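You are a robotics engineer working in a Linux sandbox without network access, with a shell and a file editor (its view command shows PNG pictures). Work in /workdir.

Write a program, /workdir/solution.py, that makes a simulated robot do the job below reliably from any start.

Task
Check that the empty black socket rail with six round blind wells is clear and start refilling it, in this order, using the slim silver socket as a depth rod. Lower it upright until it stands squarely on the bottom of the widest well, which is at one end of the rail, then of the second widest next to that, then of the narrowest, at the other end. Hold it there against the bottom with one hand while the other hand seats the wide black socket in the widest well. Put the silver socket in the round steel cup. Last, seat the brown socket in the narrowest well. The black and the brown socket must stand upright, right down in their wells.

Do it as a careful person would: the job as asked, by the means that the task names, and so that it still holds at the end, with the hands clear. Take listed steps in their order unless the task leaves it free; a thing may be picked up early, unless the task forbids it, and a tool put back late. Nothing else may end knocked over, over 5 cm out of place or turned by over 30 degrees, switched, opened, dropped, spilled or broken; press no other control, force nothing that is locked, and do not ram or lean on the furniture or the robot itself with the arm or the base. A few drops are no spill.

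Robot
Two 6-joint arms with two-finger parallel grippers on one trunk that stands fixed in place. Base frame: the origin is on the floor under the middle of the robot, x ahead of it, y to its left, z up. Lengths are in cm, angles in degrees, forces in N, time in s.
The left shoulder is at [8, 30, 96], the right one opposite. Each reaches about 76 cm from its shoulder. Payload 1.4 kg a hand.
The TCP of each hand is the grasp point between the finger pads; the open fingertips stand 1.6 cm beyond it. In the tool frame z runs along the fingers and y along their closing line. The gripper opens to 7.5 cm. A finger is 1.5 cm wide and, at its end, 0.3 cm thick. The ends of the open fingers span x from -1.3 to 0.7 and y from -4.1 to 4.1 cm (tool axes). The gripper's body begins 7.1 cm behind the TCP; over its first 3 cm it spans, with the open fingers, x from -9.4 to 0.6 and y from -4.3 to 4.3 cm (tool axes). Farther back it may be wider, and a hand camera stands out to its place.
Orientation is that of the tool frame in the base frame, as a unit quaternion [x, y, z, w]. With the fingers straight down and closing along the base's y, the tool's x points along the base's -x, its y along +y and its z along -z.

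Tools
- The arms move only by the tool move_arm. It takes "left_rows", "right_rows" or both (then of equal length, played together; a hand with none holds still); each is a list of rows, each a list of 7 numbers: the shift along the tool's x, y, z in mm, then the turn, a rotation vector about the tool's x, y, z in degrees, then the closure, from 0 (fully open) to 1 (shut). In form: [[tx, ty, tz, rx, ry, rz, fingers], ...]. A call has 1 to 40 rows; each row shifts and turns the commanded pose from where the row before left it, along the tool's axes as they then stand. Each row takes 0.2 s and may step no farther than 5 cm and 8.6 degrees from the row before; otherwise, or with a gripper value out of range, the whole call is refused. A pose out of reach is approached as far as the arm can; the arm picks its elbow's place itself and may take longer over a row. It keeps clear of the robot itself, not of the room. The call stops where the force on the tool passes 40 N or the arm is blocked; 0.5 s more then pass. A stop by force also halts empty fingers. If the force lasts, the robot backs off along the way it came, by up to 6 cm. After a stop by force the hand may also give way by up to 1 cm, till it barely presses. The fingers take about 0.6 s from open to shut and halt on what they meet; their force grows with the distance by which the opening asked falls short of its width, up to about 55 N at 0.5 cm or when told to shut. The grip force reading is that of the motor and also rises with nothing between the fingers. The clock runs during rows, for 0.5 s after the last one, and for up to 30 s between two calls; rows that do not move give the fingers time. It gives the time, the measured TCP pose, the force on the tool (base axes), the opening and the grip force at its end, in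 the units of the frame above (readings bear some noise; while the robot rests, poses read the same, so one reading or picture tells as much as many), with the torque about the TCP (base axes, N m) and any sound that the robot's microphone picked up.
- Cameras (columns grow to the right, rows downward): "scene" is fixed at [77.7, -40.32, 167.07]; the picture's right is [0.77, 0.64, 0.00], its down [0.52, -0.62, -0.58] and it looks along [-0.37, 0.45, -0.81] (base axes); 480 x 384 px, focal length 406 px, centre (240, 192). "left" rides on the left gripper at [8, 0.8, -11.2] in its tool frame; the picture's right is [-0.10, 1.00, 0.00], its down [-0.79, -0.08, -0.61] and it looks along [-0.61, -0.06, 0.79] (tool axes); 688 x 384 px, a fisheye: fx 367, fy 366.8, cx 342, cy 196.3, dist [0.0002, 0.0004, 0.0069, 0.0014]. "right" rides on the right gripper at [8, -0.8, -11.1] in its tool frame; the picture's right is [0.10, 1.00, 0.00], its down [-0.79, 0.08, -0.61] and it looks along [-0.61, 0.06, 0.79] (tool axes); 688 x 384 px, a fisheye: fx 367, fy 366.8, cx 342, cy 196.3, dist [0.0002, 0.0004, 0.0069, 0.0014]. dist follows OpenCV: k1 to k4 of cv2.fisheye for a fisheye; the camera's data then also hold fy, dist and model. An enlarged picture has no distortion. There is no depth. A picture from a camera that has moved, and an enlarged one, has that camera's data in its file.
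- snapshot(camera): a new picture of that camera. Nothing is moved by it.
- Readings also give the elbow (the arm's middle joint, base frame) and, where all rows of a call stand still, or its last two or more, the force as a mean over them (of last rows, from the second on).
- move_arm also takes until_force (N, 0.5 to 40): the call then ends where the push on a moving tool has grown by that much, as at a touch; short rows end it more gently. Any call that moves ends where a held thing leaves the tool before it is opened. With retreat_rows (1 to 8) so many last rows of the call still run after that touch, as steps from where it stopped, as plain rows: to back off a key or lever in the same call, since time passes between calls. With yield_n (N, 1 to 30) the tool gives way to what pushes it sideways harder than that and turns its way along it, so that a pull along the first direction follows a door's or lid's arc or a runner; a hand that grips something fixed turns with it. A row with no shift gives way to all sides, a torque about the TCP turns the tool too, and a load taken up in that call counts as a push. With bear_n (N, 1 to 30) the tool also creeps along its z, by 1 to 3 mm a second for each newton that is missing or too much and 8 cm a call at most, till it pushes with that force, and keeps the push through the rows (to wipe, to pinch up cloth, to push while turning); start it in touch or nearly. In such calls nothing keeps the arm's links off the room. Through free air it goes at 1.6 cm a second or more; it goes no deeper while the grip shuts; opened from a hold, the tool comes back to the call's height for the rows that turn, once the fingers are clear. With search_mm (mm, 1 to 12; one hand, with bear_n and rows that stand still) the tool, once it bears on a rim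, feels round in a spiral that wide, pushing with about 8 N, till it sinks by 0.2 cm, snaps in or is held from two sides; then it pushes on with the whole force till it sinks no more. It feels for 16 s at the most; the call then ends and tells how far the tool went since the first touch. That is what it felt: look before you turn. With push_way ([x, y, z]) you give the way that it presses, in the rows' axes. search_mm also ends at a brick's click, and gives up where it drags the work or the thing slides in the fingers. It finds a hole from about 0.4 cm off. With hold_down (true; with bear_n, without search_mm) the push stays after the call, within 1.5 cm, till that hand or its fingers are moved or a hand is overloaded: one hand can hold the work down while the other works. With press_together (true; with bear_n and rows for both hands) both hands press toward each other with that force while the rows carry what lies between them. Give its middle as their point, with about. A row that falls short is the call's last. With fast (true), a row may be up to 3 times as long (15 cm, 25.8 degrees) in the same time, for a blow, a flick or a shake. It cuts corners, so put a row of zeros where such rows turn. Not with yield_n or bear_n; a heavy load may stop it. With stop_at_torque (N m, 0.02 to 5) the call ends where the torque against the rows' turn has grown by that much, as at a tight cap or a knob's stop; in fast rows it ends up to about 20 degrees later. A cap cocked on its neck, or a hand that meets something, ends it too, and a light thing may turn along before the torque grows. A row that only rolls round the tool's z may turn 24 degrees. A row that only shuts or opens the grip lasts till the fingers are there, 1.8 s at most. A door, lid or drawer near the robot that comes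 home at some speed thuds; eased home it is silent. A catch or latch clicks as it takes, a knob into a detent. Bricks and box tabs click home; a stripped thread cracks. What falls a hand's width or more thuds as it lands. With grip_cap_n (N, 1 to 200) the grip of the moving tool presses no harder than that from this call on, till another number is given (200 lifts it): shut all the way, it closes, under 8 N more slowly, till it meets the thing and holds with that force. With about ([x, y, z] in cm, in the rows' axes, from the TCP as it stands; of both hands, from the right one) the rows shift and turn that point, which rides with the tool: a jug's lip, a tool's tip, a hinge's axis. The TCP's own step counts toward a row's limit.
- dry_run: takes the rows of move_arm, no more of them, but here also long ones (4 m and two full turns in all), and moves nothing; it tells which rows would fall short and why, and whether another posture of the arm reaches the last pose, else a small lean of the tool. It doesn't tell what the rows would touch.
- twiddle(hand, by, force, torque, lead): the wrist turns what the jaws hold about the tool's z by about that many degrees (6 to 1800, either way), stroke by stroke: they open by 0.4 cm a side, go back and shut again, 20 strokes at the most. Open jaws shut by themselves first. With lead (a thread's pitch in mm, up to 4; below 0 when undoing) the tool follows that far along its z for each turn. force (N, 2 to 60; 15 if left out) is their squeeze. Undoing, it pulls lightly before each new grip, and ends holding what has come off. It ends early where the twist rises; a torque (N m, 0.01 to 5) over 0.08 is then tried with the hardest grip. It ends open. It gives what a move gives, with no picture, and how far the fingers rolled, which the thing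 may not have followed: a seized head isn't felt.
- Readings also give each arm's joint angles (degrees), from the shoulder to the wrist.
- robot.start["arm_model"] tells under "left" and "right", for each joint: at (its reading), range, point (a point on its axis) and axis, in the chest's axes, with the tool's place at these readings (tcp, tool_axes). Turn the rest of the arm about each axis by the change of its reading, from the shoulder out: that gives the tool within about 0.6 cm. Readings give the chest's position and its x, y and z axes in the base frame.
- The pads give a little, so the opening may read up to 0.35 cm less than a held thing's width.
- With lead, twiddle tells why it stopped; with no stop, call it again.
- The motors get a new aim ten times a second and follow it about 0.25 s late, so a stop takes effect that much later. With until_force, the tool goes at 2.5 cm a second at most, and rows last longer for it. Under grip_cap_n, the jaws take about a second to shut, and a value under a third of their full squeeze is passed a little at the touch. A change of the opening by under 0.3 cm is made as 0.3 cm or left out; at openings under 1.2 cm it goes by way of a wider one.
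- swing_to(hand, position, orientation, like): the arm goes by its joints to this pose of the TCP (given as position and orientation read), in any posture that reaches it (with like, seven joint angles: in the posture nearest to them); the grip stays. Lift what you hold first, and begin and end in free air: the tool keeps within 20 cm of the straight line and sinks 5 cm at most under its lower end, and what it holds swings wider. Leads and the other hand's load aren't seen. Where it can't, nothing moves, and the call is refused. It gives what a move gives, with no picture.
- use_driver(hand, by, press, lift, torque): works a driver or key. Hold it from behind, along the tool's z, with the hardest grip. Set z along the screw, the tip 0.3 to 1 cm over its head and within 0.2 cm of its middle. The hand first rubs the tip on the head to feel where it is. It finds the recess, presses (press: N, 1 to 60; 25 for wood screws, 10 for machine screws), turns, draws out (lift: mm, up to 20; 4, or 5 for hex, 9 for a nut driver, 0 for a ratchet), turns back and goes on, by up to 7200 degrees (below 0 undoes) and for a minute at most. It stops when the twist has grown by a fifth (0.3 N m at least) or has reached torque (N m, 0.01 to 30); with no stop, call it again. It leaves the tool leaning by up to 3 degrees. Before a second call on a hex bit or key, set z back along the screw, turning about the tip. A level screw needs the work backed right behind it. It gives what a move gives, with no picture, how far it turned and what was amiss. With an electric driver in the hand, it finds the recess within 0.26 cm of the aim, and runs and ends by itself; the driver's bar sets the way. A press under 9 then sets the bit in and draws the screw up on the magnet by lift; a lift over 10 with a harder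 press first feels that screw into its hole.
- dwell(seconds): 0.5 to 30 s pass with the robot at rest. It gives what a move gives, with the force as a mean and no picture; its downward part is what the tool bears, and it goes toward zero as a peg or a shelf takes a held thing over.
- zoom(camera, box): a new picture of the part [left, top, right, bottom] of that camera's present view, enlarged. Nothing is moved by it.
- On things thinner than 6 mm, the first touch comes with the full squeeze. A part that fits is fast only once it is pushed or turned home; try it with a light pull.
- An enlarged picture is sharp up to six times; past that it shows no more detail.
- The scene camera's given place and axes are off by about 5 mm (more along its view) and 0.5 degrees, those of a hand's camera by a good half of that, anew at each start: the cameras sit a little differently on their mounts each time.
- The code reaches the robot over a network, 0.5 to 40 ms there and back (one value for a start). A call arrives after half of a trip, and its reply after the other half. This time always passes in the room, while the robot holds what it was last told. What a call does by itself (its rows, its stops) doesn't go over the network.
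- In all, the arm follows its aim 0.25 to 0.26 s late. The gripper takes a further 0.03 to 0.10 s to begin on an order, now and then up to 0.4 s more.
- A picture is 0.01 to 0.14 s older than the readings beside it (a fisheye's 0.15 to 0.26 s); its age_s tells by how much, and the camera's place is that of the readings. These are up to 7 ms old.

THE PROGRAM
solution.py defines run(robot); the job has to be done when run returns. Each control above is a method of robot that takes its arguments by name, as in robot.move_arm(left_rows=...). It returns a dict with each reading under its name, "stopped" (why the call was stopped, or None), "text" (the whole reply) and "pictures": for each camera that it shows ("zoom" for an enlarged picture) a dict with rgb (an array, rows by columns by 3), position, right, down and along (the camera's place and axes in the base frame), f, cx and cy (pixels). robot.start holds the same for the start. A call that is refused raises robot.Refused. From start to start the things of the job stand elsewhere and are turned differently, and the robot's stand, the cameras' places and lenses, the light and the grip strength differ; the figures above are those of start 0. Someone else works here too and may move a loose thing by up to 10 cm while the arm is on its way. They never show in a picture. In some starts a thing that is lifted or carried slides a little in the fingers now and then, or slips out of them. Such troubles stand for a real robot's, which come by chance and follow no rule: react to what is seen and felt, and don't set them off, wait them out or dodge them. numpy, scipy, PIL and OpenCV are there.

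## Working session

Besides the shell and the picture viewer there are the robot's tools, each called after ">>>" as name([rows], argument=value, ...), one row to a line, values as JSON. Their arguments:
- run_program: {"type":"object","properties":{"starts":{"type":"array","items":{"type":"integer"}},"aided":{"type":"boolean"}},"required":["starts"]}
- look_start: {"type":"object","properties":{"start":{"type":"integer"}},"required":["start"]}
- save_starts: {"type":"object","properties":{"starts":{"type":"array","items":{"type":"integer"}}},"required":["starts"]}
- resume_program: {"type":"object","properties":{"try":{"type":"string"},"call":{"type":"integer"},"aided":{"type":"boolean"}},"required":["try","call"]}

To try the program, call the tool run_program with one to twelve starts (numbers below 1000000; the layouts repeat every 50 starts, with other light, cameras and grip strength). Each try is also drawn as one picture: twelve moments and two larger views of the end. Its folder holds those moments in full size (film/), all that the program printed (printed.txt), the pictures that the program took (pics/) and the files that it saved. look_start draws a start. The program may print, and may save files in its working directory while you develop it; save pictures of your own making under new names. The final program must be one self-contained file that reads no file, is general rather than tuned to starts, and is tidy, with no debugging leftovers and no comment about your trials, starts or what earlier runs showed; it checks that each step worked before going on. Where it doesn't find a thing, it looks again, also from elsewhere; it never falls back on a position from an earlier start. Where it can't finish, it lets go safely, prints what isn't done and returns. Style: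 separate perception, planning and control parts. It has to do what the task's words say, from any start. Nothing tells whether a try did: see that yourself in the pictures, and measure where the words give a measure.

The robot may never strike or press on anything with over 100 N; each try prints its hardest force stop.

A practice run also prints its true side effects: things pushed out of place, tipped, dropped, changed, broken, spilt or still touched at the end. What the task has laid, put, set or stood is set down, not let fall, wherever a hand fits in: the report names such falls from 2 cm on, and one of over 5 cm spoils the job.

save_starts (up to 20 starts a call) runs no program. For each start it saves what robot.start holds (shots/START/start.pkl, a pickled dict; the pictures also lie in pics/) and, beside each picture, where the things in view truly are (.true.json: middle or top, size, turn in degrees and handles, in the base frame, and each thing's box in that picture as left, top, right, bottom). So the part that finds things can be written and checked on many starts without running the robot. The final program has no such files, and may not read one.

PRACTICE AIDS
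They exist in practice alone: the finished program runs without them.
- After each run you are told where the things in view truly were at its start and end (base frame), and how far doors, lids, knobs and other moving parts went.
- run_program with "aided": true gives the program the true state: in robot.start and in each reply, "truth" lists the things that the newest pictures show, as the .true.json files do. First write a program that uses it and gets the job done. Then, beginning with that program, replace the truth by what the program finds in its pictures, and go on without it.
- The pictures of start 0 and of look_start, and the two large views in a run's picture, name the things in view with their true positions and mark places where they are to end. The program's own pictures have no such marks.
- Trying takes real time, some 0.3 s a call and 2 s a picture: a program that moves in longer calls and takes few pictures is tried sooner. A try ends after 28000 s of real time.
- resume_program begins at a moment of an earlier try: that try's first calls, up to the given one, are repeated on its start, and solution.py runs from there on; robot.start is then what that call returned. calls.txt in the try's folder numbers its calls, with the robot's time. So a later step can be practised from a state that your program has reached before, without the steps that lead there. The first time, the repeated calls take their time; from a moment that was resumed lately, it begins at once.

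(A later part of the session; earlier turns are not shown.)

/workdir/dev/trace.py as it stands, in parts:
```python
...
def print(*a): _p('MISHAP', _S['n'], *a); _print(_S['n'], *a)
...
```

>>> run_program(starts=[600,651,702,607,660,713,615,669,723,627,681,737])

```text
start 600: the program ran to its end; ended at 396 s after 324 calls; force stops 0; side effects: none; picture: runs/045_start600/film.png
truly, at the start (base frame, cm): deep socket middle [46.3, 3.2, 88.5], turned -65.0 degrees; 21 mm well of the 14 to 21 mm rail top [62.0, 6.9, 86.4], turned -120.0 degrees; 19 mm well of the 14 to 21 mm rail top [60.2, 3.8, 86.4], turned -120.0 degrees; 14 mm well of the 14 to 21 mm rail top [53.8, -7.3, 86.4], turned -120.0 degrees; impact socket middle [52.3, 23.8, 87.5], turned 153.0 degrees; steel parts cup middle [68.9, -20.3, 88.5], turned 89.0 degrees; wrench socket middle [43.5, -3.1, 88.0], turned 81.0 degrees; angle iron middle [39.5, -36.3, 87.5], turned -90.0 degrees; box of staples middle [41.5, 36.0, 87.7], turned -80.0 degrees; wire wheel eye shield middle [43.4, 44.5, 107.3], turned to -0.0 degrees (shut 0.0, open 70.0); tape measure middle [53.9, -46.8, 89.5], turned -50.0 degrees; wire wheel middle [53.0, 44.5, 98.5], turned to 0.0 degrees (shut 0.0, open 360.0); grinder switch middle [46.1, 56.0, 89.6], turned to -0.0 degrees (shut 0.0, open 50.0); socket rail middle [58.0, 0.0, 87.1], turned -120.0 degrees; grinding wheel eye shield middle [43.4, 67.5, 107.3], turned to -0.0 degrees (shut 0.0, open 70.0); grinding wheel middle [53.0, 67.5, 98.5], turned to 0.0 degrees (shut 0.0, open 360.0)
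truly, at the end (base frame, cm): deep socket middle [68.9, -20.4, 88.8], turned -95.0 degrees; 21 mm well of the 14 to 21 mm rail top [62.2, 6.8, 86.4], turned -121.0 degrees; 19 mm well of the 14 to 21 mm rail top [60.3, 3.7, 86.4], turned -121.0 degrees; 14 mm well of the 14 to 21 mm rail top [53.7, -7.4, 86.4], turned -121.0 degrees; impact socket middle [62.2, 6.7, 87.9], turned 137.0 degrees; steel parts cup middle [68.9, -20.3, 88.5], turned 89.0 degrees; wrench socket middle [53.6, -7.3, 88.4], turned 76.0 degrees; angle iron middle [39.5, -36.3, 87.5], turned -90.0 degrees; wire wheel eye shield middle [43.4, 44.5, 107.3], turned to -0.0 degrees (shut 0.0, open 70.0); box of staples middle [41.5, 36.0, 87.7], turned -80.0 degrees; wire wheel middle [53.0, 44.5, 98.5], turned to 0.0 degrees (shut 0.0, open 360.0); tape measure middle [53.9, -46.8, 89.5], turned -50.0 degrees; grinder switch middle [46.1, 56.0, 89.6], turned to -0.0 degrees (shut 0.0, open 50.0); grinding wheel eye shield middle [43.4, 67.5, 107.3], turned to -0.0 degrees (shut 0.0, open 70.0); socket rail middle [58.1, -0.1, 87.1], turned -121.0 degrees; grinding wheel middle [53.0, 67.5, 98.5], turned to 0.0 degrees (shut 0.0, open 360.0)
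truly, parts that move: wire wheel eye shield turns from 0 (shut) to 70 (open) degrees: -0 at the start, -0 to -0 on the way, -0 at the end; wire wheel turns from 0 (shut) to 360 (open) degrees: 0 at the start, 0 to 0 on the way, 0 at the end; grinder switch turns from 0 (shut) to 50 (open) degrees: -0 at the start, -0 to -0 on the way, -0 at the end; grinding wheel eye shield turns from 0 (shut) to 70 (open) degrees: -0 at the start, -0 to -0 on the way, -0 at the end; grinding wheel turns from 0 (shut) to 360 (open) degrees: 0 at the start, 0 to 0 on the way, 0 at the end
Mishap: the brown socket is not where it was.

start 651: the program ran to its end; ended at 412 s after 346 calls; force stops 0; side effects: none; picture: runs/045_start651/film.png
truly, at the start (base frame, cm): deep socket middle [43.9, 4.7, 88.5], turned 139.0 degrees; 21 mm well of the 14 to 21 mm rail top [67.0, 1.9, 86.4], turned -120.0 degrees; 19 mm well of the 14 to 21 mm rail top [65.2, -1.2, 86.4], turned -120.0 degrees; 14 mm well of the 14 to 21 mm rail top [58.8, -12.3, 86.4], turned -120.0 degrees; impact socket middle [65.5, 13.5, 87.5], turned -37.0 degrees; steel parts cup middle [78.3, -19.9, 88.5], turned -133.0 degrees; wrench socket middle [50.4, -13.6, 88.0], turned -36.0 degrees; angle iron middle [44.5, -41.3, 87.5], turned -90.0 degrees; box of staples middle [46.5, 31.0, 87.7], turned -80.0 degrees; wire wheel eye shield middle [48.4, 39.5, 107.3], turned to -0.0 degrees (shut 0.0, open 70.0); tape measure middle [58.9, -51.8, 89.5], turned -50.0 degrees; grinder switch middle [51.1, 51.0, 89.6], turned to -0.0 degrees (shut 0.0, open 50.0); wire wheel middle [58.0, 39.5, 98.5], turned to 0.0 degrees (shut 0.0, open 360.0); socket rail middle [63.0, -5.0, 87.1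], turned -120.0 degrees; grinding wheel eye shield middle [48.4, 62.5, 107.3], turned to -0.0 degrees (shut 0.0, open 70.0); grinding wheel middle [58.0, 62.5, 98.5], turned to 0.0 degrees (shut 0.0, open 360.0)
truly, at the end (base frame, cm): deep socket middle [75.8, -20.1, 88.7], turned 55.0 degrees; 21 mm well of the 14 to 21 mm rail top [67.0, 1.8, 86.4], turned -121.0 degrees; 19 mm well of the 14 to 21 mm rail top [65.1, -1.3, 86.4], turned -121.0 degrees; 14 mm well of the 14 to 21 mm rail top [58.5, -12.3, 86.4], turned -121.0 degrees; impact socket middle [67.0, 1.8, 87.9], turned -48.0 degrees; steel parts cup middle [78.3, -19.9, 88.5], turned -133.0 degrees; wrench socket middle [58.4, -12.3, 88.4], turned -38.0 degrees; wire wheel eye shield middle [48.4, 39.5, 107.3], turned to -0.0 degrees (shut 0.0, open 70.0); box of staples middle [46.5, 31.0, 87.7], turned -80.0 degrees; angle iron middle [44.5, -41.3, 87.5], turned -90.0 degrees; wire wheel middle [58.0, 39.5, 98.5], turned to 0.0 degrees (shut 0.0, open 360.0); grinder switch middle [51.1, 51.0, 89.6], turned to -0.0 degrees (shut 0.0, open 50.0); grinding wheel eye shield middle [48.4, 62.5, 107.3], turned to -0.0 degrees (shut 0.0, open 70.0); tape measure middle [58.9, -51.8, 89.5], turned -50.0 degrees
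truly, parts that move: wire wheel eye shield turns from 0 (shut) to 70 (open) degrees: -0 at the start, -0 to -0 on the way, -0 at the end; grinder switch turns from 0 (shut) to 50 (open) degrees: -0 at the start, -0 to -0 on the way, -0 at the end; wire wheel turns from 0 (shut) to 360 (open) degrees: 0 at the start, 0 to 0 on the way, 0 at the end; grinding wheel eye shield turns from 0 (shut) to 70 (open) degrees: -0 at the start, -0 to -0 on the way, -0 at the end; grinding wheel turns from 0 (shut) to 360 (open) degrees: 0 at the start, 0 to 0 on the way, 0 at the end

start 702: the program ran to its end; ended at 358 s after 311 calls; force stops 0; side effects: none; picture: runs/045_start702/film.png
truly, at the start (base frame, cm): deep socket middle [39.6, 3.5, 88.5], turned 10.0 degrees; 21 mm well of the 14 to 21 mm rail top [62.0, 11.9, 86.4], turned -120.0 degrees; 19 mm well of the 14 to 21 mm rail top [60.2, 8.8, 86.4], turned -120.0 degrees; 14 mm well of the 14 to 21 mm rail top [53.8, -2.3, 86.4], turned -120.0 degrees; impact socket middle [55.7, 25.1, 87.5], turned 59.0 degrees; steel parts cup middle [52.9, -28.5, 88.5], turned -79.0 degrees; wrench socket middle [42.4, -2.7, 88.0], turned 6.0 degrees; angle iron middle [39.5, -31.3, 87.5], turned -90.0 degrees; box of staples middle [41.5, 41.0, 87.7], turned -80.0 degrees; wire wheel middle [53.0, 49.5, 98.5], turned to 0.0 degrees (shut 0.0, open 360.0); tape measure middle [53.9, -41.8, 89.5], turned -50.0 degrees; socket rail middle [58.0, 5.0, 87.1], turned -120.0 degrees; grinder switch middle [46.1, 61.0, 89.6], turned to -0.0 degrees (shut 0.0, open 50.0); bench grinder cord middle [80.1, 41.2, 90.0]
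truly, at the end (base frame, cm): deep socket middle [53.2, -28.6, 88.8], turned -31.0 degrees; 21 mm well of the 14 to 21 mm rail top [62.0, 11.9, 86.4], turned -120.0 degrees; 19 mm well of the 14 to 21 mm rail top [60.2, 8.8, 86.4], turned -120.0 degrees; 14 mm well of the 14 to 21 mm rail top [53.8, -2.3, 86.4], turned -120.0 degrees; impact socket middle [61.9, 11.9, 87.9], turned 48.0 degrees; steel parts cup middle [52.9, -28.5, 88.5], turned -79.0 degrees; wrench socket middle [53.7, -2.4, 88.4], turned -2.0 degrees; angle iron middle [39.5, -31.3, 87.5], turned -90.0 degrees; box of staples middle [41.5, 41.0, 87.7], turned -80.0 degrees; tape measure middle [53.9, -41.8, 89.5], turned -50.0 degrees; wire wheel middle [53.0, 49.5, 98.5], turned to 0.0 degrees (shut 0.0, open 360.0); grinder switch middle [46.1, 61.0, 89.6], turned to -0.0 degrees (shut 0.0, open 50.0); socket rail middle [58.0, 5.0, 87.1], turned -120.0 degrees
truly, parts that move: wire wheel turns from 0 (shut) to 360 (open) degrees: 0 at the start, 0 to 0 on the way, 0 at the end; grinder switch turns from 0 (shut) to 50 (open) degrees: -0 at the start, -0 to -0 on the way, -0 at the end; wire wheel eye shield turns from 0 (shut) to 70 (open) degrees: -0 at the start, -0 to -0 on the way, -0 at the end

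start 607: the program ran to its end; ended at 384 s after 317 calls; force stops 0; side effects: none; picture: runs/045_start607/film.png
truly, at the start (base frame, cm): deep socket middle [49.0, 13.0, 88.5], turned 86.0 degrees; 21 mm well of the 14 to 21 mm rail top [67.0, 11.9, 86.4], turned -120.0 degrees; 19 mm well of the 14 to 21 mm rail top [65.2, 8.8, 86.4], turned -120.0 degrees; 14 mm well of the 14 to 21 mm rail top [58.8, -2.3, 86.4], turned -120.0 degrees; impact socket middle [47.9, 30.6, 87.5], turned 5.0 degrees; steel parts cup middle [79.9, -18.4, 88.5], turned -176.0 degrees; wrench socket middle [46.9, -8.8, 88.0], turned 97.0 degrees; angle iron middle [44.5, -31.3, 87.5], turned -90.0 degrees; box of staples middle [46.5, 41.0, 87.7], turned -80.0 degrees; tape measure middle [58.9, -41.8, 89.5], turned -50.0 degrees; wire wheel middle [58.0, 49.5, 98.5], turned to 0.0 degrees (shut 0.0, open 360.0); grinder switch middle [51.1, 61.0, 89.6], turned to -0.0 degrees (shut 0.0, open 50.0); socket rail middle [63.0, 5.0, 87.1], turned -120.0 degrees
truly, at the end (base frame, cm): deep socket middle [77.1, -18.9, 88.8], turned 42.0 degrees; 21 mm well of the 14 to 21 mm rail top [66.9, 11.7, 86.4], turned -120.0 degrees; 19 mm well of the 14 to 21 mm rail top [65.1, 8.5, 86.4], turned -120.0 degrees; 14 mm well of the 14 to 21 mm rail top [58.6, -2.5, 86.4], turned -120.0 degrees; impact socket middle [67.0, 11.7, 87.9], turned -4.0 degrees; steel parts cup middle [79.7, -18.5, 88.5], turned -176.0 degrees; wrench socket middle [58.3, -2.5, 88.4], turned 98.0 degrees; angle iron middle [44.5, -31.3, 87.5], turned -90.0 degrees; box of staples middle [46.5, 41.0, 87.7], turned -80.0 degrees; tape measure middle [58.9, -41.8, 89.5], turned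 -50.0 degrees; wire wheel middle [58.0, 49.5, 98.5], turned to 0.0 degrees (shut 0.0, open 360.0); grinder switch middle [51.1, 61.0, 89.6], turned to -0.0 degrees (shut 0.0, open 50.0)
truly, parts that move: wire wheel turns from 0 (shut) to 360 (open) degrees: 0 at the start, 0 to 0 on the way, 0 at the end; grinder switch turns from 0 (shut) to 50 (open) degrees: -0 at the start, -0 to -0 on the way, -0 at the end

start 660: the program ran to its end; ended at 683 s after 528 calls; force stops 0; side effects: none; picture: runs/045_start660/film.png
truly, at the start (base frame, cm): deep socket middle [48.7, 7.5, 88.5], turned -48.0 degrees; 21 mm well of the 14 to 21 mm rail top [67.0, 11.9, 86.4], turned -120.0 degrees; 19 mm well of the 14 to 21 mm rail top [65.2, 8.8, 86.4], turned -120.0 degrees; 14 mm well of the 14 to 21 mm rail top [58.8, -2.3, 86.4], turned -120.0 degrees; impact socket middle [44.8, 13.7, 87.5], turned -144.0 degrees; steel parts cup middle [64.9, -16.6, 88.5], turned -121.0 degrees; wrench socket middle [44.9, 0.8, 88.0], turned 14.0 degrees; angle iron middle [44.5, -31.3, 87.5], turned -90.0 degrees; box of staples middle [46.5, 41.0, 87.7], turned -80.0 degrees; tape measure middle [58.9, -41.8, 89.5], turned -50.0 degrees; wire wheel eye shield middle [48.4, 49.5, 107.3], turned to -0.0 degrees (shut 0.0, open 70.0); wire wheel middle [58.0, 49.5, 98.5], turned to 0.0 degrees (shut 0.0, open 360.0); grinder switch middle [51.1, 61.0, 89.6], turned to -0.0 degrees (shut 0.0, open 50.0); socket rail middle [63.0, 5.0, 87.1], turned -120.0 degrees
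truly, at the end (base frame, cm): deep socket middle [65.0, -16.7, 88.8], turned -71.0 degrees; 21 mm well of the 14 to 21 mm rail top [67.2, 11.8, 86.4], turned -121.0 degrees; 19 mm well of the 14 to 21 mm rail top [65.3, 8.6, 86.4], turned -121.0 degrees; 14 mm well of the 14 to 21 mm rail top [58.7, -2.4, 86.4], turned -121.0 degrees; impact socket middle [67.3, 11.6, 87.9], turned -157.0 degrees; steel parts cup middle [64.9, -16.6, 88.5], turned -121.0 degrees; wrench socket middle [58.7, -2.4, 88.4], turned -135.0 degrees; angle iron middle [44.5, -31.3, 87.5], turned -90.0 degrees; box of staples middle [46.5, 41.0, 87.7], turned -80.0 degrees; wire wheel eye shield middle [48.4, 49.5, 107.3], turned to -0.0 degrees (shut 0.0, open 70.0); wire wheel middle [58.0, 49.5, 98.5], turned to 0.0 degrees (shut 0.0, open 360.0); tape measure middle [58.9, -41.8, 89.5], turned -50.0 degrees; grinder switch middle [51.1, 61.0, 89.6], turned to -0.0 degrees (shut 0.0, open 50.0)
truly, parts that move: wire wheel eye shield turns from 0 (shut) to 70 (open) degrees: -0 at the start, -0 to -0 on the way, -0 at the end; wire wheel turns from 0 (shut) to 360 (open) degrees: 0 at the start, 0 to 0 on the way, 0 at the end; grinder switch turns from 0 (shut) to 50 (open) degrees: -0 at the start, -0 to -0 on the way, -0 at the end
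Mishap: the left arm stopped: stopped in row 4 (left hand): the held thing left the tool; the commanded pose is now the measured one.
Mishap: the right arm stopped: stopped in row 13 (right hand): the held thing left the tool; the commanded pose is now the measured one.

start 713: the program ran to its end; ended at 397 s after 334 calls; force stops 0; side effects: none; picture: runs/045_start713/film.png
truly, at the start (base frame, cm): deep socket middle [37.8, -9.9, 88.5], turned 110.0 degrees; 21 mm well of the 14 to 21 mm rail top [62.0, 1.9, 86.4], turned -120.0 degrees; 19 mm well of the 14 to 21 mm rail top [60.2, -1.2, 86.4], turned -120.0 degrees; 14 mm well of the 14 to 21 mm rail top [53.8, -12.3, 86.4], turned -120.0 degrees; impact socket middle [38.1, 14.8, 87.5], turned 126.0 degrees; steel parts cup middle [67.5, -22.0, 88.5], turned -7.0 degrees; wrench socket middle [41.4, -15.0, 88.0], turned -77.0 degrees; box of staples middle [41.5, 31.0, 87.7], turned -80.0 degrees; angle iron middle [39.5, -41.3, 87.5], turned -90.0 degrees; wire wheel eye shield middle [43.4, 39.5, 107.3], turned to -0.0 degrees (shut 0.0, open 70.0); grinder switch middle [46.1, 51.0, 89.6], turned to -0.0 degrees (shut 0.0, open 50.0); wire wheel middle [53.0, 39.5, 98.5], turned to 0.0 degrees (shut 0.0, open 360.0); tape measure middle [53.9, -51.8, 89.5], turned -50.0 degrees; socket rail middle [58.0, -5.0, 87.1], turned -120.0 degrees; grinding wheel middle [53.0, 62.5, 98.5], turned to 0.0 degrees (shut 0.0, open 360.0)
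truly, at the end (base frame, cm): deep socket middle [67.3, -22.1, 88.8], turned 89.0 degrees; 21 mm well of the 14 to 21 mm rail top [62.3, 1.7, 86.4], turned -121.0 degrees; 19 mm well of the 14 to 21 mm rail top [60.5, -1.4, 86.4], turned -121.0 degrees; 14 mm well of the 14 to 21 mm rail top [53.8, -12.4, 86.4], turned -121.0 degrees; impact socket middle [62.4, 1.8, 87.9], turned 149.0 degrees; steel parts cup middle [67.5, -22.0, 88.5], turned -7.0 degrees; wrench socket middle [53.6, -12.4, 88.4], turned -82.0 degrees; wire wheel eye shield middle [43.4, 39.5, 107.3], turned to -0.0 degrees (shut 0.0, open 70.0); box of staples middle [41.5, 31.0, 87.7], turned -80.0 degrees; angle iron middle [39.5, -41.3, 87.5], turned -90.0 degrees; wire wheel middle [53.0, 39.5, 98.5], turned to 0.0 degrees (shut 0.0, open 360.0); grinder switch middle [46.1, 51.0, 89.6], turned to -0.0 degrees (shut 0.0, open 50.0); tape measure middle [53.9, -51.8, 89.5], turned -50.0 degrees; socket rail middle [58.2, -5.1, 87.1], turned -121.0 degrees; grinding wheel middle [53.0, 62.5, 98.5], turned to 0.0 degrees (shut 0.0, open 360.0)
truly, parts that move: wire wheel eye shield turns from 0 (shut) to 70 (open) degrees: -0 at the start, -0 to -0 on the way, -0 at the end; grinder switch turns from 0 (shut) to 50 (open) degrees: -0 at the start, -0 to -0 on the way, -0 at the end; wire wheel turns from 0 (shut) to 360 (open) degrees: 0 at the start, 0 to 0 on the way, 0 at the end; grinding wheel turns from 0 (shut) to 360 (open) degrees: 0 at the start, 0 to 0 on the way, 0 at the end

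start 615: the program ran to its end; ended at 395 s after 347 calls; force stops 0; side effects: none; picture: runs/045_start615/film.png
truly, at the start (base frame, cm): deep socket middle [53.0, 12.4, 88.5], turned 47.0 degrees; 21 mm well of the 14 to 21 mm rail top [62.0, 6.9, 86.4], turned -120.0 degrees; 19 mm well of the 14 to 21 mm rail top [60.2, 3.8, 86.4], turned -120.0 degrees; 14 mm well of the 14 to 21 mm rail top [53.8, -7.3, 86.4], turned -120.0 degrees; impact socket middle [43.5, 16.2, 87.5], turned -10.0 degrees; steel parts cup middle [66.5, -20.5, 88.5], turned -148.0 degrees; wrench socket middle [42.8, -12.2, 88.0], turned -168.0 degrees; angle iron middle [39.5, -36.3, 87.5], turned -90.0 degrees; box of staples middle [41.5, 36.0, 87.7], turned -80.0 degrees; wire wheel eye shield middle [43.4, 44.5, 107.3], turned to -0.0 degrees (shut 0.0, open 70.0); wire wheel middle [53.0, 44.5, 98.5], turned to 0.0 degrees (shut 0.0, open 360.0); tape measure middle [53.9, -46.8, 89.5], turned -50.0 degrees; grinder switch middle [46.1, 56.0, 89.6], turned to -0.0 degrees (shut 0.0, open 50.0); socket rail middle [58.0, 0.0, 87.1], turned -120.0 degrees; grinding wheel middle [53.0, 67.5, 98.5], turned to 0.0 degrees (shut 0.0, open 360.0)
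truly, at the end (base frame, cm): deep socket middle [66.5, -20.6, 88.8], turned 9.0 degrees; 21 mm well of the 14 to 21 mm rail top [61.9, 6.7, 86.4], turned -120.0 degrees; 19 mm well of the 14 to 21 mm rail top [60.1, 3.6, 86.4], turned -120.0 degrees; 14 mm well of the 14 to 21 mm rail top [53.6, -7.5, 86.4], turned -120.0 degrees; impact socket middle [62.0, 6.8, 87.9], turned -17.0 degrees; steel parts cup middle [66.5, -20.5, 88.5], turned -148.0 degrees; wrench socket middle [53.5, -7.6, 88.4], turned -166.0 degrees; angle iron middle [39.5, -36.3, 87.5], turned -90.0 degrees; wire wheel eye shield middle [43.4, 44.5, 107.3], turned to -0.0 degrees (shut 0.0, open 70.0); box of staples middle [41.5, 36.0, 87.7], turned -80.0 degrees; wire wheel middle [53.0, 44.5, 98.5], turned to 0.0 degrees (shut 0.0, open 360.0); tape measure middle [53.9, -46.8, 89.5], turned -50.0 degrees; grinder switch middle [46.1, 56.0, 89.6], turned to -0.0 degrees (shut 0.0, open 50.0); socket rail middle [57.9, -0.2, 87.1], turned -120.0 degrees
truly, parts that move: wire wheel eye shield turns from 0 (shut) to 70 (open) degrees: -0 at the start, -0 to -0 on the way, -0 at the end; wire wheel turns from 0 (shut) to 360 (open) degrees: 0 at the start, 0 to 0 on the way, 0 at the end; grinder switch turns from 0 (shut) to 50 (open) degrees: -0 at the start, -0 to -0 on the way, -0 at the end; grinding wheel turns from 0 (shut) to 360 (open) degrees: 0 at the start, 0 to 0 on the way, 0 at the end

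start 669: the program ran to its end; ended at 383 s after 318 calls; force stops 0; side effects: none; picture: runs/045_start669/film.png
truly, at the start (base frame, cm): deep socket middle [47.4, 3.4, 88.5], turned 156.0 degrees; 21 mm well of the 14 to 21 mm rail top [67.0, 6.9, 86.4], turned -120.0 degrees; 19 mm well of the 14 to 21 mm rail top [65.2, 3.8, 86.4], turned -120.0 degrees; 14 mm well of the 14 to 21 mm rail top [58.8, -7.3, 86.4], turned -120.0 degrees; impact socket middle [68.2, 16.5, 87.5], turned -162.0 degrees; steel parts cup middle [72.0, -18.5, 88.5], turned -168.0 degrees; wrench socket middle [51.5, -22.8, 88.0], turned 53.0 degrees; angle iron middle [44.5, -36.3, 87.5], turned -90.0 degrees; box of staples middle [46.5, 36.0, 87.7], turned -80.0 degrees; wire wheel middle [58.0, 44.5, 98.5], turned to 0.0 degrees (shut 0.0, open 360.0); tape measure middle [58.9, -46.8, 89.5], turned -50.0 degrees; grinder switch middle [51.1, 56.0, 89.6], turned to -0.0 degrees (shut 0.0, open 50.0); socket rail middle [63.0, 0.0, 87.1], turned -120.0 degrees
truly, at the end (base frame, cm): deep socket middle [72.0, -18.7, 88.8], turned 120.0 degrees; 21 mm well of the 14 to 21 mm rail top [67.0, 6.7, 86.4], turned -120.0 degrees; 19 mm well of the 14 to 21 mm rail top [65.1, 3.6, 86.4], turned -120.0 degrees; 14 mm well of the 14 to 21 mm rail top [58.6, -7.5, 86.4], turned -120.0 degrees; impact socket middle [66.9, 6.6, 87.9], turned -174.0 degrees; steel parts cup middle [72.0, -18.5, 88.5], turned -168.0 degrees; wrench socket middle [58.5, -7.5, 88.4], turned 67.0 degrees; angle iron middle [44.5, -36.3, 87.5], turned -90.0 degrees; box of staples middle [46.5, 36.0, 87.7], turned -80.0 degrees; wire wheel eye shield middle [48.4, 44.5, 107.3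], turned to -0.0 degrees (shut 0.0, open 70.0); wire wheel middle [58.0, 44.5, 98.5], turned to 0.0 degrees (shut 0.0, open 360.0); grinder switch middle [51.1, 56.0, 89.6], turned to -0.0 degrees (shut 0.0, open 50.0); tape measure middle [58.9, -46.8, 89.5], turned -50.0 degrees
truly, parts that move: wire wheel turns from 0 (shut) to 360 (open) degrees: 0 at the start, 0 to 0 on the way, 0 at the end; grinder switch turns from 0 (shut) to 50 (open) degrees: -0 at the start, -0 to -0 on the way, -0 at the end; wire wheel eye shield turns from 0 (shut) to 70 (open) degrees: -0 at the start, -0 to -0 on the way, -0 at the end

start 723: the program ran to its end; ended at 420 s after 356 calls; force stops 0; side effects: none; picture: runs/045_start723/film.png
truly, at the start (base frame, cm): deep socket middle [45.5, 0.7, 88.5], turned 171.0 degrees; 21 mm well of the 14 to 21 mm rail top [67.0, 6.9, 86.4], turned -120.0 degrees; 19 mm well of the 14 to 21 mm rail top [65.2, 3.8, 86.4], turned -120.0 degrees; 14 mm well of the 14 to 21 mm rail top [58.8, -7.3, 86.4], turned -120.0 degrees; impact socket middle [43.4, 23.4, 87.5], turned 79.0 degrees; steel parts cup middle [71.2, -19.1, 88.5], turned 48.0 degrees; wrench socket middle [49.1, -10.1, 88.0], turned -97.0 degrees; angle iron middle [44.5, -36.3, 87.5], turned -90.0 degrees; box of staples middle [46.5, 36.0, 87.7], turned -80.0 degrees; wire wheel eye shield middle [48.4, 44.5, 107.3], turned to -0.0 degrees (shut 0.0, open 70.0); wire wheel middle [58.0, 44.5, 98.5], turned to 0.0 degrees (shut 0.0, open 360.0); tape measure middle [58.9, -46.8, 89.5], turned -50.0 degrees; grinder switch middle [51.1, 56.0, 89.6], turned to -0.0 degrees (shut 0.0, open 50.0); socket rail middle [63.0, 0.0, 87.1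], turned -120.0 degrees; grinding wheel eye shield middle [48.4, 67.5, 107.3], turned to -0.0 degrees (shut 0.0, open 70.0); grinding wheel middle [58.0, 67.5, 98.5], turned to 0.0 degrees (shut 0.0, open 360.0)
truly, at the end (base frame, cm): deep socket middle [71.0, -19.2, 88.8], turned 154.0 degrees; 21 mm well of the 14 to 21 mm rail top [66.7, 6.8, 86.4], turned -119.0 degrees; 19 mm well of the 14 to 21 mm rail top [64.9, 3.7, 86.4], turned -119.0 degrees; 14 mm well of the 14 to 21 mm rail top [58.7, -7.6, 86.4], turned -119.0 degrees; impact socket middle [66.8, 6.8, 87.9], turned 65.0 degrees; steel parts cup middle [71.2, -19.1, 88.5], turned 48.0 degrees; wrench socket middle [58.9, -7.5, 88.4], turned -98.0 degrees; angle iron middle [44.5, -36.3, 87.5], turned -90.0 degrees; wire wheel eye shield middle [48.4, 44.5, 107.3], turned to -0.0 degrees (shut 0.0, open 70.0); box of staples middle [46.5, 36.0, 87.7], turned -80.0 degrees; wire wheel middle [58.0, 44.5, 98.5], turned to 0.0 degrees (shut 0.0, open 360.0); tape measure middle [58.9, -46.8, 89.5], turned -50.0 degrees; grinder switch middle [51.1, 56.0, 89.6], turned to -0.0 degrees (shut 0.0, open 50.0); grinding wheel eye shield middle [48.4, 67.5, 107.3], turned to -0.0 degrees (shut 0.0, open 70.0)
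truly, parts that move: wire wheel eye shield turns from 0 (shut) to 70 (open) degrees: -0 at the start, -0 to -0 on the way, -0 at the end; wire wheel turns from 0 (shut) to 360 (open) degrees: 0 at the start, 0 to 0 on the way, 0 at the end; grinder switch turns from 0 (shut) to 50 (open) degrees: -0 at the start, -0 to -0 on the way, -0 at the end; grinding wheel eye shield turns from 0 (shut) to 70 (open) degrees: -0 at the start, -0 to -0 on the way, -0 at the end; grinding wheel turns from 0 (shut) to 360 (open) degrees: 0 at the start, 0 to 0 on the way, 0 at the end

start 627: the program ran to its end; ended at 402 s after 339 calls; force stops 0; side effects: none; picture: runs/045_start627/film.png
truly, at the start (base frame, cm): deep socket middle [50.6, 7.9, 88.5], turned -124.0 degrees; 21 mm well of the 14 to 21 mm rail top [72.0, 16.9, 86.4], turned -120.0 degrees; 19 mm well of the 14 to 21 mm rail top [70.2, 13.8, 86.4], turned -120.0 degrees; 14 mm well of the 14 to 21 mm rail top [63.8, 2.7, 86.4], turned -120.0 degrees; impact socket middle [52.4, 26.6, 87.5], turned -138.0 degrees; steel parts cup middle [66.5, -23.9, 88.5], turned 85.0 degrees; wrench socket middle [61.5, -4.7, 88.0], turned 120.0 degrees; angle iron middle [49.5, -26.3, 87.5], turned -90.0 degrees; box of staples middle [51.5, 46.0, 87.7], turned -80.0 degrees; tape measure middle [63.9, -36.8, 89.5], turned -50.0 degrees; socket rail middle [68.0, 10.0, 87.1], turned -120.0 degrees; wire wheel middle [63.0, 54.5, 98.5], turned to 0.0 degrees (shut 0.0, open 360.0); grinder switch middle [56.1, 66.0, 89.6], turned to -0.0 degrees (shut 0.0, open 50.0)
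truly, at the end (base frame, cm): deep socket middle [67.0, -23.5, 88.8], turned -172.0 degrees; 21 mm well of the 14 to 21 mm rail top [72.3, 16.7, 86.4], turned -121.0 degrees; 19 mm well of the 14 to 21 mm rail top [70.4, 13.6, 86.4], turned -121.0 degrees; 14 mm well of the 14 to 21 mm rail top [63.8, 2.6, 86.4], turned -121.0 degrees; impact socket middle [72.3, 16.8, 87.9], turned -146.0 degrees; steel parts cup middle [66.5, -23.9, 88.5], turned 85.0 degrees; wrench socket middle [63.7, 2.7, 88.4], turned 136.0 degrees; angle iron middle [49.5, -26.3, 87.5], turned -90.0 degrees; box of staples middle [51.5, 46.0, 87.7], turned -80.0 degrees; wire wheel eye shield middle [53.4, 54.5, 107.3], turned to -0.0 degrees (shut 0.0, open 70.0); tape measure middle [63.9, -36.8, 89.5], turned -50.0 degrees; wire wheel middle [63.0, 54.5, 98.5], turned to 0.0 degrees (shut 0.0, open 360.0)
truly, parts that move: wire wheel turns from 0 (shut) to 360 (open) degrees: 0 at the start, 0 to 0 on the way, 0 at the end; grinder switch turns from 0 (shut) to 50 (open) degrees: -0 at the start, -0 to -0 on the way, -0 at the end; wire wheel eye shield turns from 0 (shut) to 70 (open) degrees: -0 at the start, -0 to -0 on the way, -0 at the end

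start 681: the program ran to its end; ended at 400 s after 339 calls; force stops 0; side effects: none; picture: runs/045_start681/film.png
truly, at the start (base frame, cm): deep socket middle [45.0, 5.9, 88.5], turned 21.0 degrees; 21 mm well of the 14 to 21 mm rail top [67.0, 11.9, 86.4], turned -120.0 degrees; 19 mm well of the 14 to 21 mm rail top [65.2, 8.8, 86.4], turned -120.0 degrees; 14 mm well of the 14 to 21 mm rail top [58.8, -2.3, 86.4], turned -120.0 degrees; impact socket middle [51.5, 30.6, 87.5], turned -88.0 degrees; steel parts cup middle [72.2, -27.2, 88.5], turned 158.0 degrees; wrench socket middle [64.5, -7.5, 88.0], turned -90.0 degrees; angle iron middle [44.5, -31.3, 87.5], turned -90.0 degrees; box of staples middle [46.5, 41.0, 87.7], turned -80.0 degrees; tape measure middle [58.9, -41.8, 89.5], turned -50.0 degrees; wire wheel eye shield middle [48.4, 49.5, 107.3], turned to -0.0 degrees (shut 0.0, open 70.0); wire wheel middle [58.0, 49.5, 98.5], turned to 0.0 degrees (shut 0.0, open 360.0); grinder switch middle [51.1, 61.0, 89.6], turned to -0.0 degrees (shut 0.0, open 50.0); socket rail middle [63.0, 5.0, 87.1], turned -120.0 degrees
truly, at the end (base frame, cm): deep socket middle [72.8, -27.1, 88.8], turned 22.0 degrees; 21 mm well of the 14 to 21 mm rail top [66.9, 11.9, 86.4], turned -120.0 degrees; 19 mm well of the 14 to 21 mm rail top [65.1, 8.7, 86.4], turned -120.0 degrees; 14 mm well of the 14 to 21 mm rail top [58.8, -2.4, 86.4], turned -120.0 degrees; impact socket middle [66.9, 12.0, 87.9], turned -104.0 degrees; steel parts cup middle [72.2, -27.2, 88.5], turned 158.0 degrees; wrench socket middle [58.8, -2.3, 88.4], turned -83.0 degrees; angle iron middle [44.5, -31.3, 87.5], turned -90.0 degrees; box of staples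 middle [46.5, 41.0, 87.7], turned -80.0 degrees; wire wheel eye shield middle [48.4, 49.5, 107.3], turned to -0.0 degrees (shut 0.0, open 70.0); tape measure middle [58.9, -41.8, 89.5], turned -50.0 degrees; wire wheel middle [58.0, 49.5, 98.5], turned to 0.0 degrees (shut 0.0, open 360.0); grinder switch middle [51.1, 61.0, 89.6], turned to -0.0 degrees (shut 0.0, open 50.0)
truly, parts that move: wire wheel eye shield turns from 0 (shut) to 70 (open) degrees: -0 at the start, -0 to -0 on the way, -0 at the end; wire wheel turns from 0 (shut) to 360 (open) degrees: 0 at the start, 0 to 0 on the way, 0 at the end; grinder switch turns from 0 (shut) to 50 (open) degrees: -0 at the start, -0 to -0 on the way, -0 at the end

start 737: the program ran to its end; ended at 373 s after 321 calls; force stops 0; side effects: none; picture: runs/045_start737/film.png
truly, at the start (base frame, cm): deep socket middle [47.3, 6.6, 88.5], turned 23.0 degrees; 21 mm well of the 14 to 21 mm rail top [62.0, 6.9, 86.4], turned -120.0 degrees; 19 mm well of the 14 to 21 mm rail top [60.2, 3.8, 86.4], turned -120.0 degrees; 14 mm well of the 14 to 21 mm rail top [53.8, -7.3, 86.4], turned -120.0 degrees; impact socket middle [43.6, 14.0, 87.5], turned 57.0 degrees; steel parts cup middle [64.2, -32.7, 88.5], turned 95.0 degrees; wrench socket middle [56.8, -16.2, 88.0], turned 65.0 degrees; angle iron middle [39.5, -36.3, 87.5], turned -90.0 degrees; box of staples middle [41.5, 36.0, 87.7], turned -80.0 degrees; wire wheel eye shield middle [43.4, 44.5, 107.3], turned to -0.0 degrees (shut 0.0, open 70.0); wire wheel middle [53.0, 44.5, 98.5], turned to 0.0 degrees (shut 0.0, open 360.0); tape measure middle [53.9, -46.8, 89.5], turned -50.0 degrees; grinder switch middle [46.1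, 56.0, 89.6], turned to -0.0 degrees (shut 0.0, open 50.0); socket rail middle [58.0, 0.0, 87.1], turned -120.0 degrees; grinding wheel eye shield middle [43.4, 67.5, 107.3], turned to -0.0 degrees (shut 0.0, open 70.0); grinding wheel middle [53.0, 67.5, 98.5], turned to 0.0 degrees (shut 0.0, open 360.0)
truly, at the end (base frame, cm): deep socket middle [64.5, -32.8, 88.8], turned -25.0 degrees; 21 mm well of the 14 to 21 mm rail top [62.0, 6.9, 86.4], turned -120.0 degrees; 19 mm well of the 14 to 21 mm rail top [60.2, 3.7, 86.4], turned -120.0 degrees; 14 mm well of the 14 to 21 mm rail top [53.7, -7.4, 86.4], turned -120.0 degrees; impact socket middle [61.9, 7.0, 87.9], turned 58.0 degrees; steel parts cup middle [64.2, -32.7, 88.5], turned 95.0 degrees; wrench socket middle [53.7, -7.4, 88.4], turned 75.0 degrees; wire wheel eye shield middle [43.4, 44.5, 107.3], turned to -0.0 degrees (shut 0.0, open 70.0); angle iron middle [39.5, -36.3, 87.5], turned -90.0 degrees; box of staples middle [41.5, 36.0, 87.7], turned -80.0 degrees; wire wheel middle [53.0, 44.5, 98.5], turned to 0.0 degrees (shut 0.0, open 360.0); tape measure middle [53.9, -46.8, 89.5], turned -50.0 degrees; grinder switch middle [46.1, 56.0, 89.6], turned to -0.0 degrees (shut 0.0, open 50.0); grinding wheel eye shield middle [43.4, 67.5, 107.3], turned to -0.0 degrees (shut 0.0, open 70.0); socket rail middle [58.0, -0.1, 87.1], turned -120.0 degrees; grinding wheel middle [53.0, 67.5, 98.5], turned to 0.0 degrees (shut 0.0, open 360.0)
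truly, parts that move: wire wheel eye shield turns from 0 (shut) to 70 (open) degrees: -0 at the start, -0 to -0 on the way, -0 at the end; wire wheel turns from 0 (shut) to 360 (open) degrees: 0 at the start, 0 to 0 on the way, 0 at the end; grinder switch turns from 0 (shut) to 50 (open) degrees: -0 at the start, -0 to -0 on the way, -0 at the end; grinding wheel eye shield turns from 0 (shut) to 70 (open) degrees: -0 at the start, -0 to -0 on the way, -0 at the end; grinding wheel turns from 0 (shut) to 360 (open) degrees: 0 at the start, 0 to 0 on the way, 0 at the end
```

View /workdir/runs/045_start660/film.png

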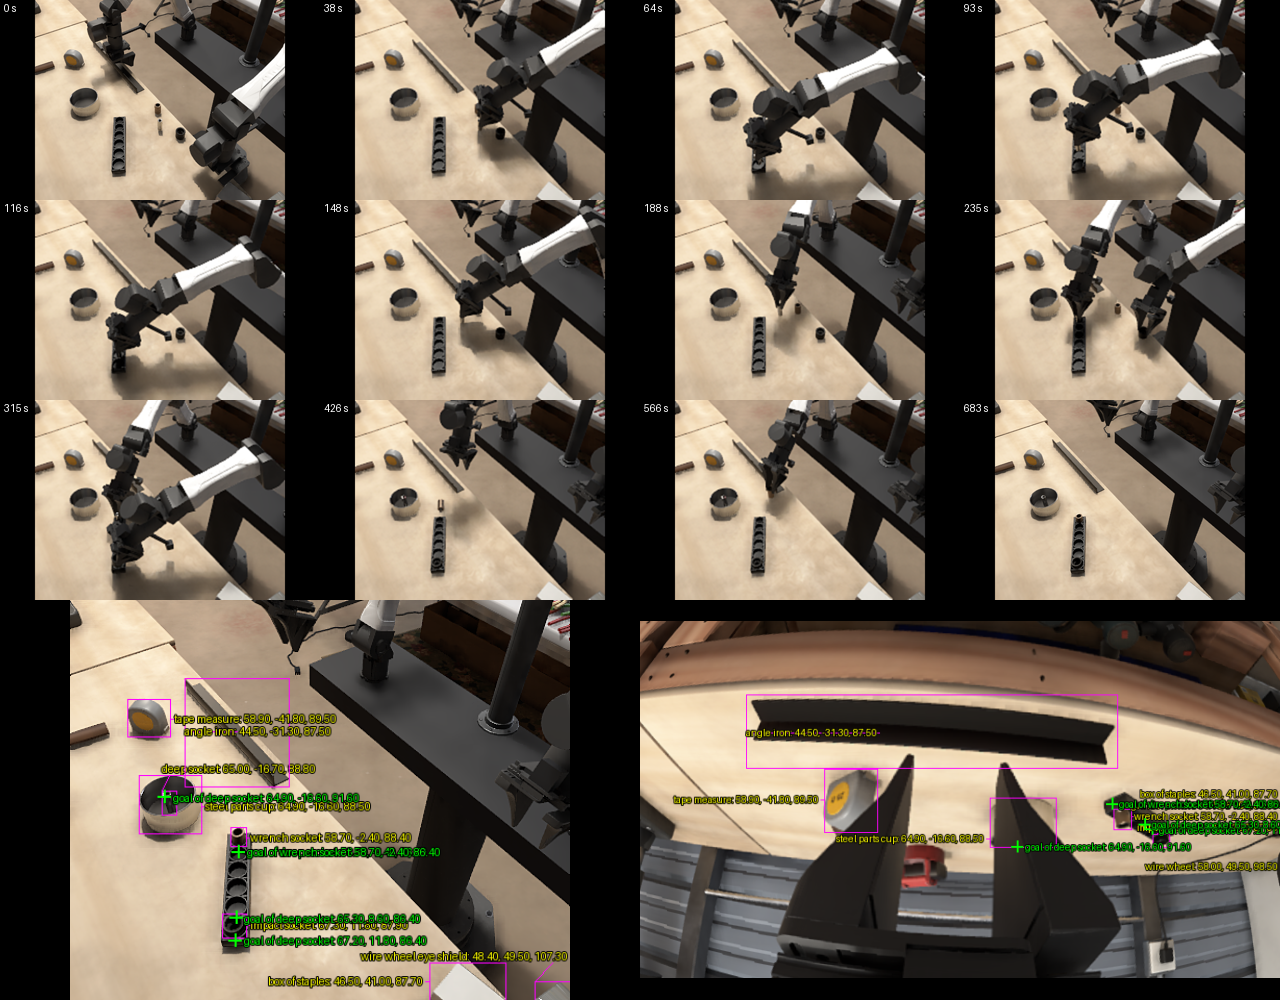

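View /workdir/runs/045_start600/film.png

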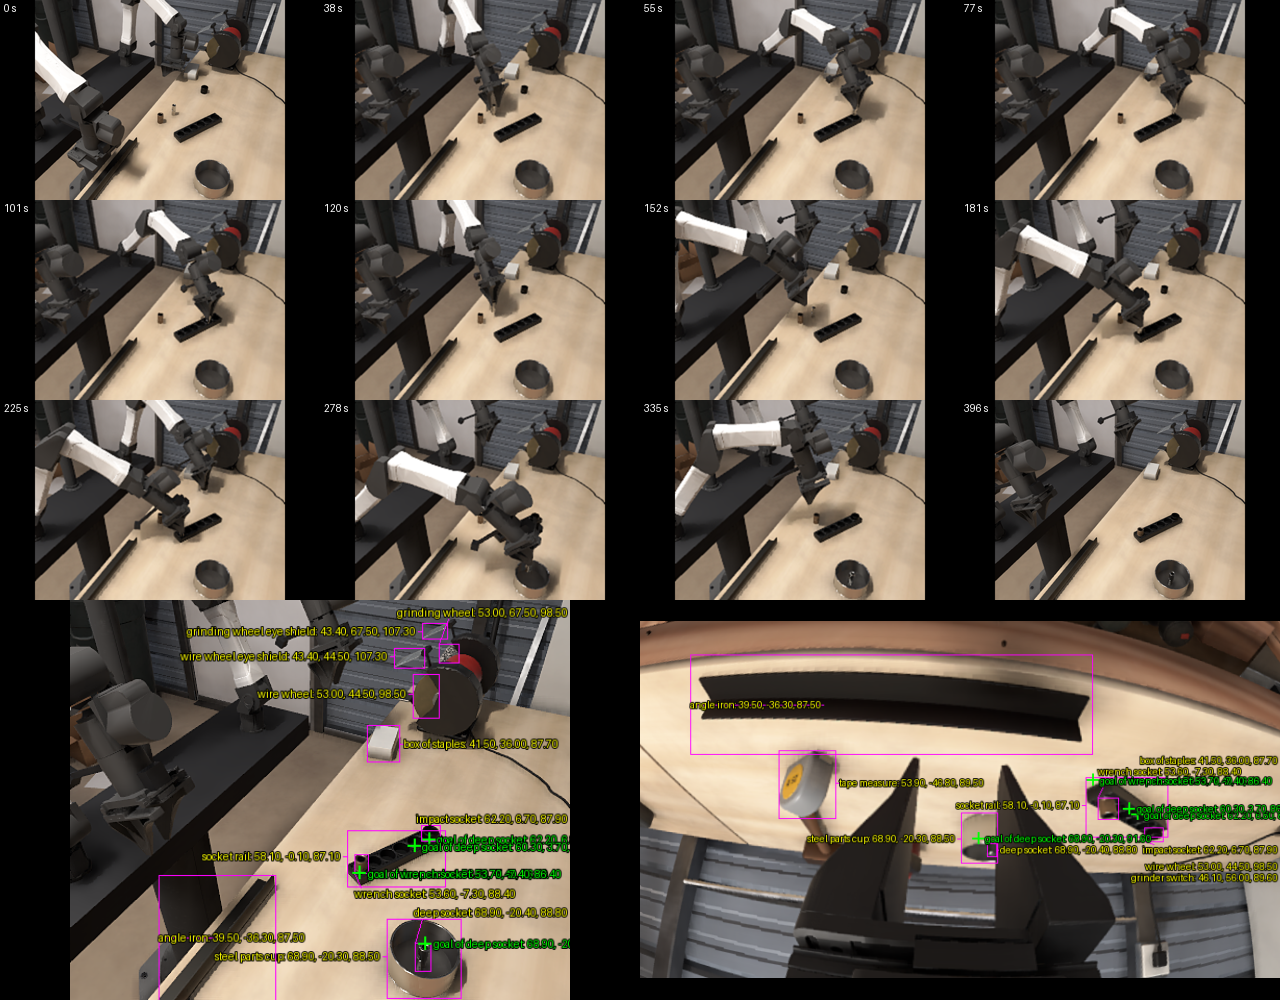

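```bash
cd /workdir; md5sum solution.py /tmp/solution_044.py runs/045_start737/solution.py; grep -n "^import\|^from" solution.py; grep -c "" solution.py; grep -n "print(" solution.py; cat runs/04[45]_*/printed.txt | cut -c1-110
```

```text
41e0fe487e5932ef90959fcfe372319c  solution.py
41e0fe487e5932ef90959fcfe372319c  /tmp/solution_044.py
41e0fe487e5932ef90959fcfe372319c  runs/045_start737/solution.py
10:from collections import namedtuple
11:from contextlib import suppress
12:from copy import copy
13:from itertools import product
15:import cv2
16:import numpy as np
17:from scipy.ndimage import gaussian_filter1d
18:from scipy.spatial.transform import Rotation
1638
1543:                print(f"Mishap: {mishap}.")
1638:        print(f"Gave up ({failure}). Not done: " + "; ".join(name for name, _ in job.to_do) + ".")
Mishap: the left arm stopped: stopped in row 12 (left hand): the held thing left the tool; the commanded pose 
Mishap: the right arm stopped: stopped in row 4 (right hand): the held thing left the tool; the commanded pose
Mishap: the brown socket is not where it was.
Mishap: the left arm stopped: stopped in row 4 (left hand): the held thing left the tool; the commanded pose i
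Mishap: the right arm stopped: stopped in row 13 (right hand): the held thing left the tool; the commanded pos
```

```bash
cd /workdir; python3 - <<'EOF'
import cv2,glob,numpy as np
ims=[]
for r,k in (('045_start660',[-1]),('044_start511',[-2,-1]),('045_start737',[-1])):
    fs=sorted(glob.glob(f'runs/{r}/pics/*_zoom.png')); print(r,len(fs),fs[-1])
    for i in k:
        im=cv2.imread(fs[i])[::-1,::-1]; s=430/max(im.shape[:2]); im=cv2.resize(im,None,fx=s,fy=s); c=np.zeros((430,430,3),np.uint8); c[:im.shape[0],:im.shape[1]]=(255*(im/255)**.7); ims.append(c)
cv2.imwrite('dev/a.png',np.hstack(ims))
EOF
```

```text
045_start660 184 runs/045_start660/pics/569_zoom.png
044_start511 185 runs/044_start511/pics/610_zoom.png
045_start737 96 runs/045_start737/pics/356_zoom.png
```

View /workdir/dev/a.png

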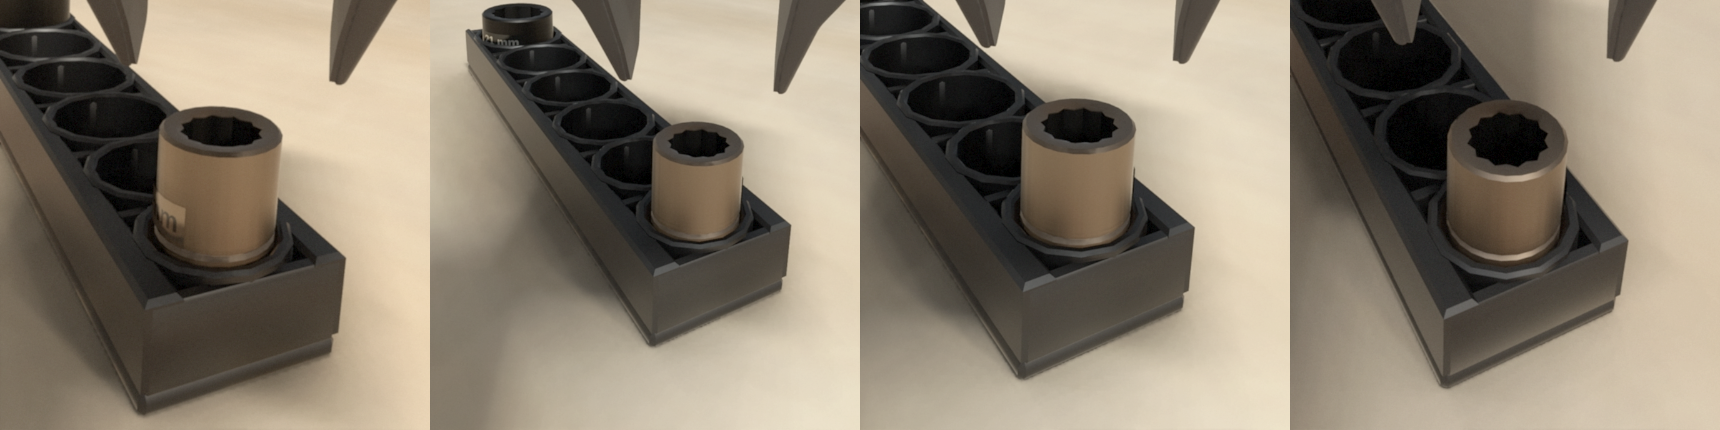

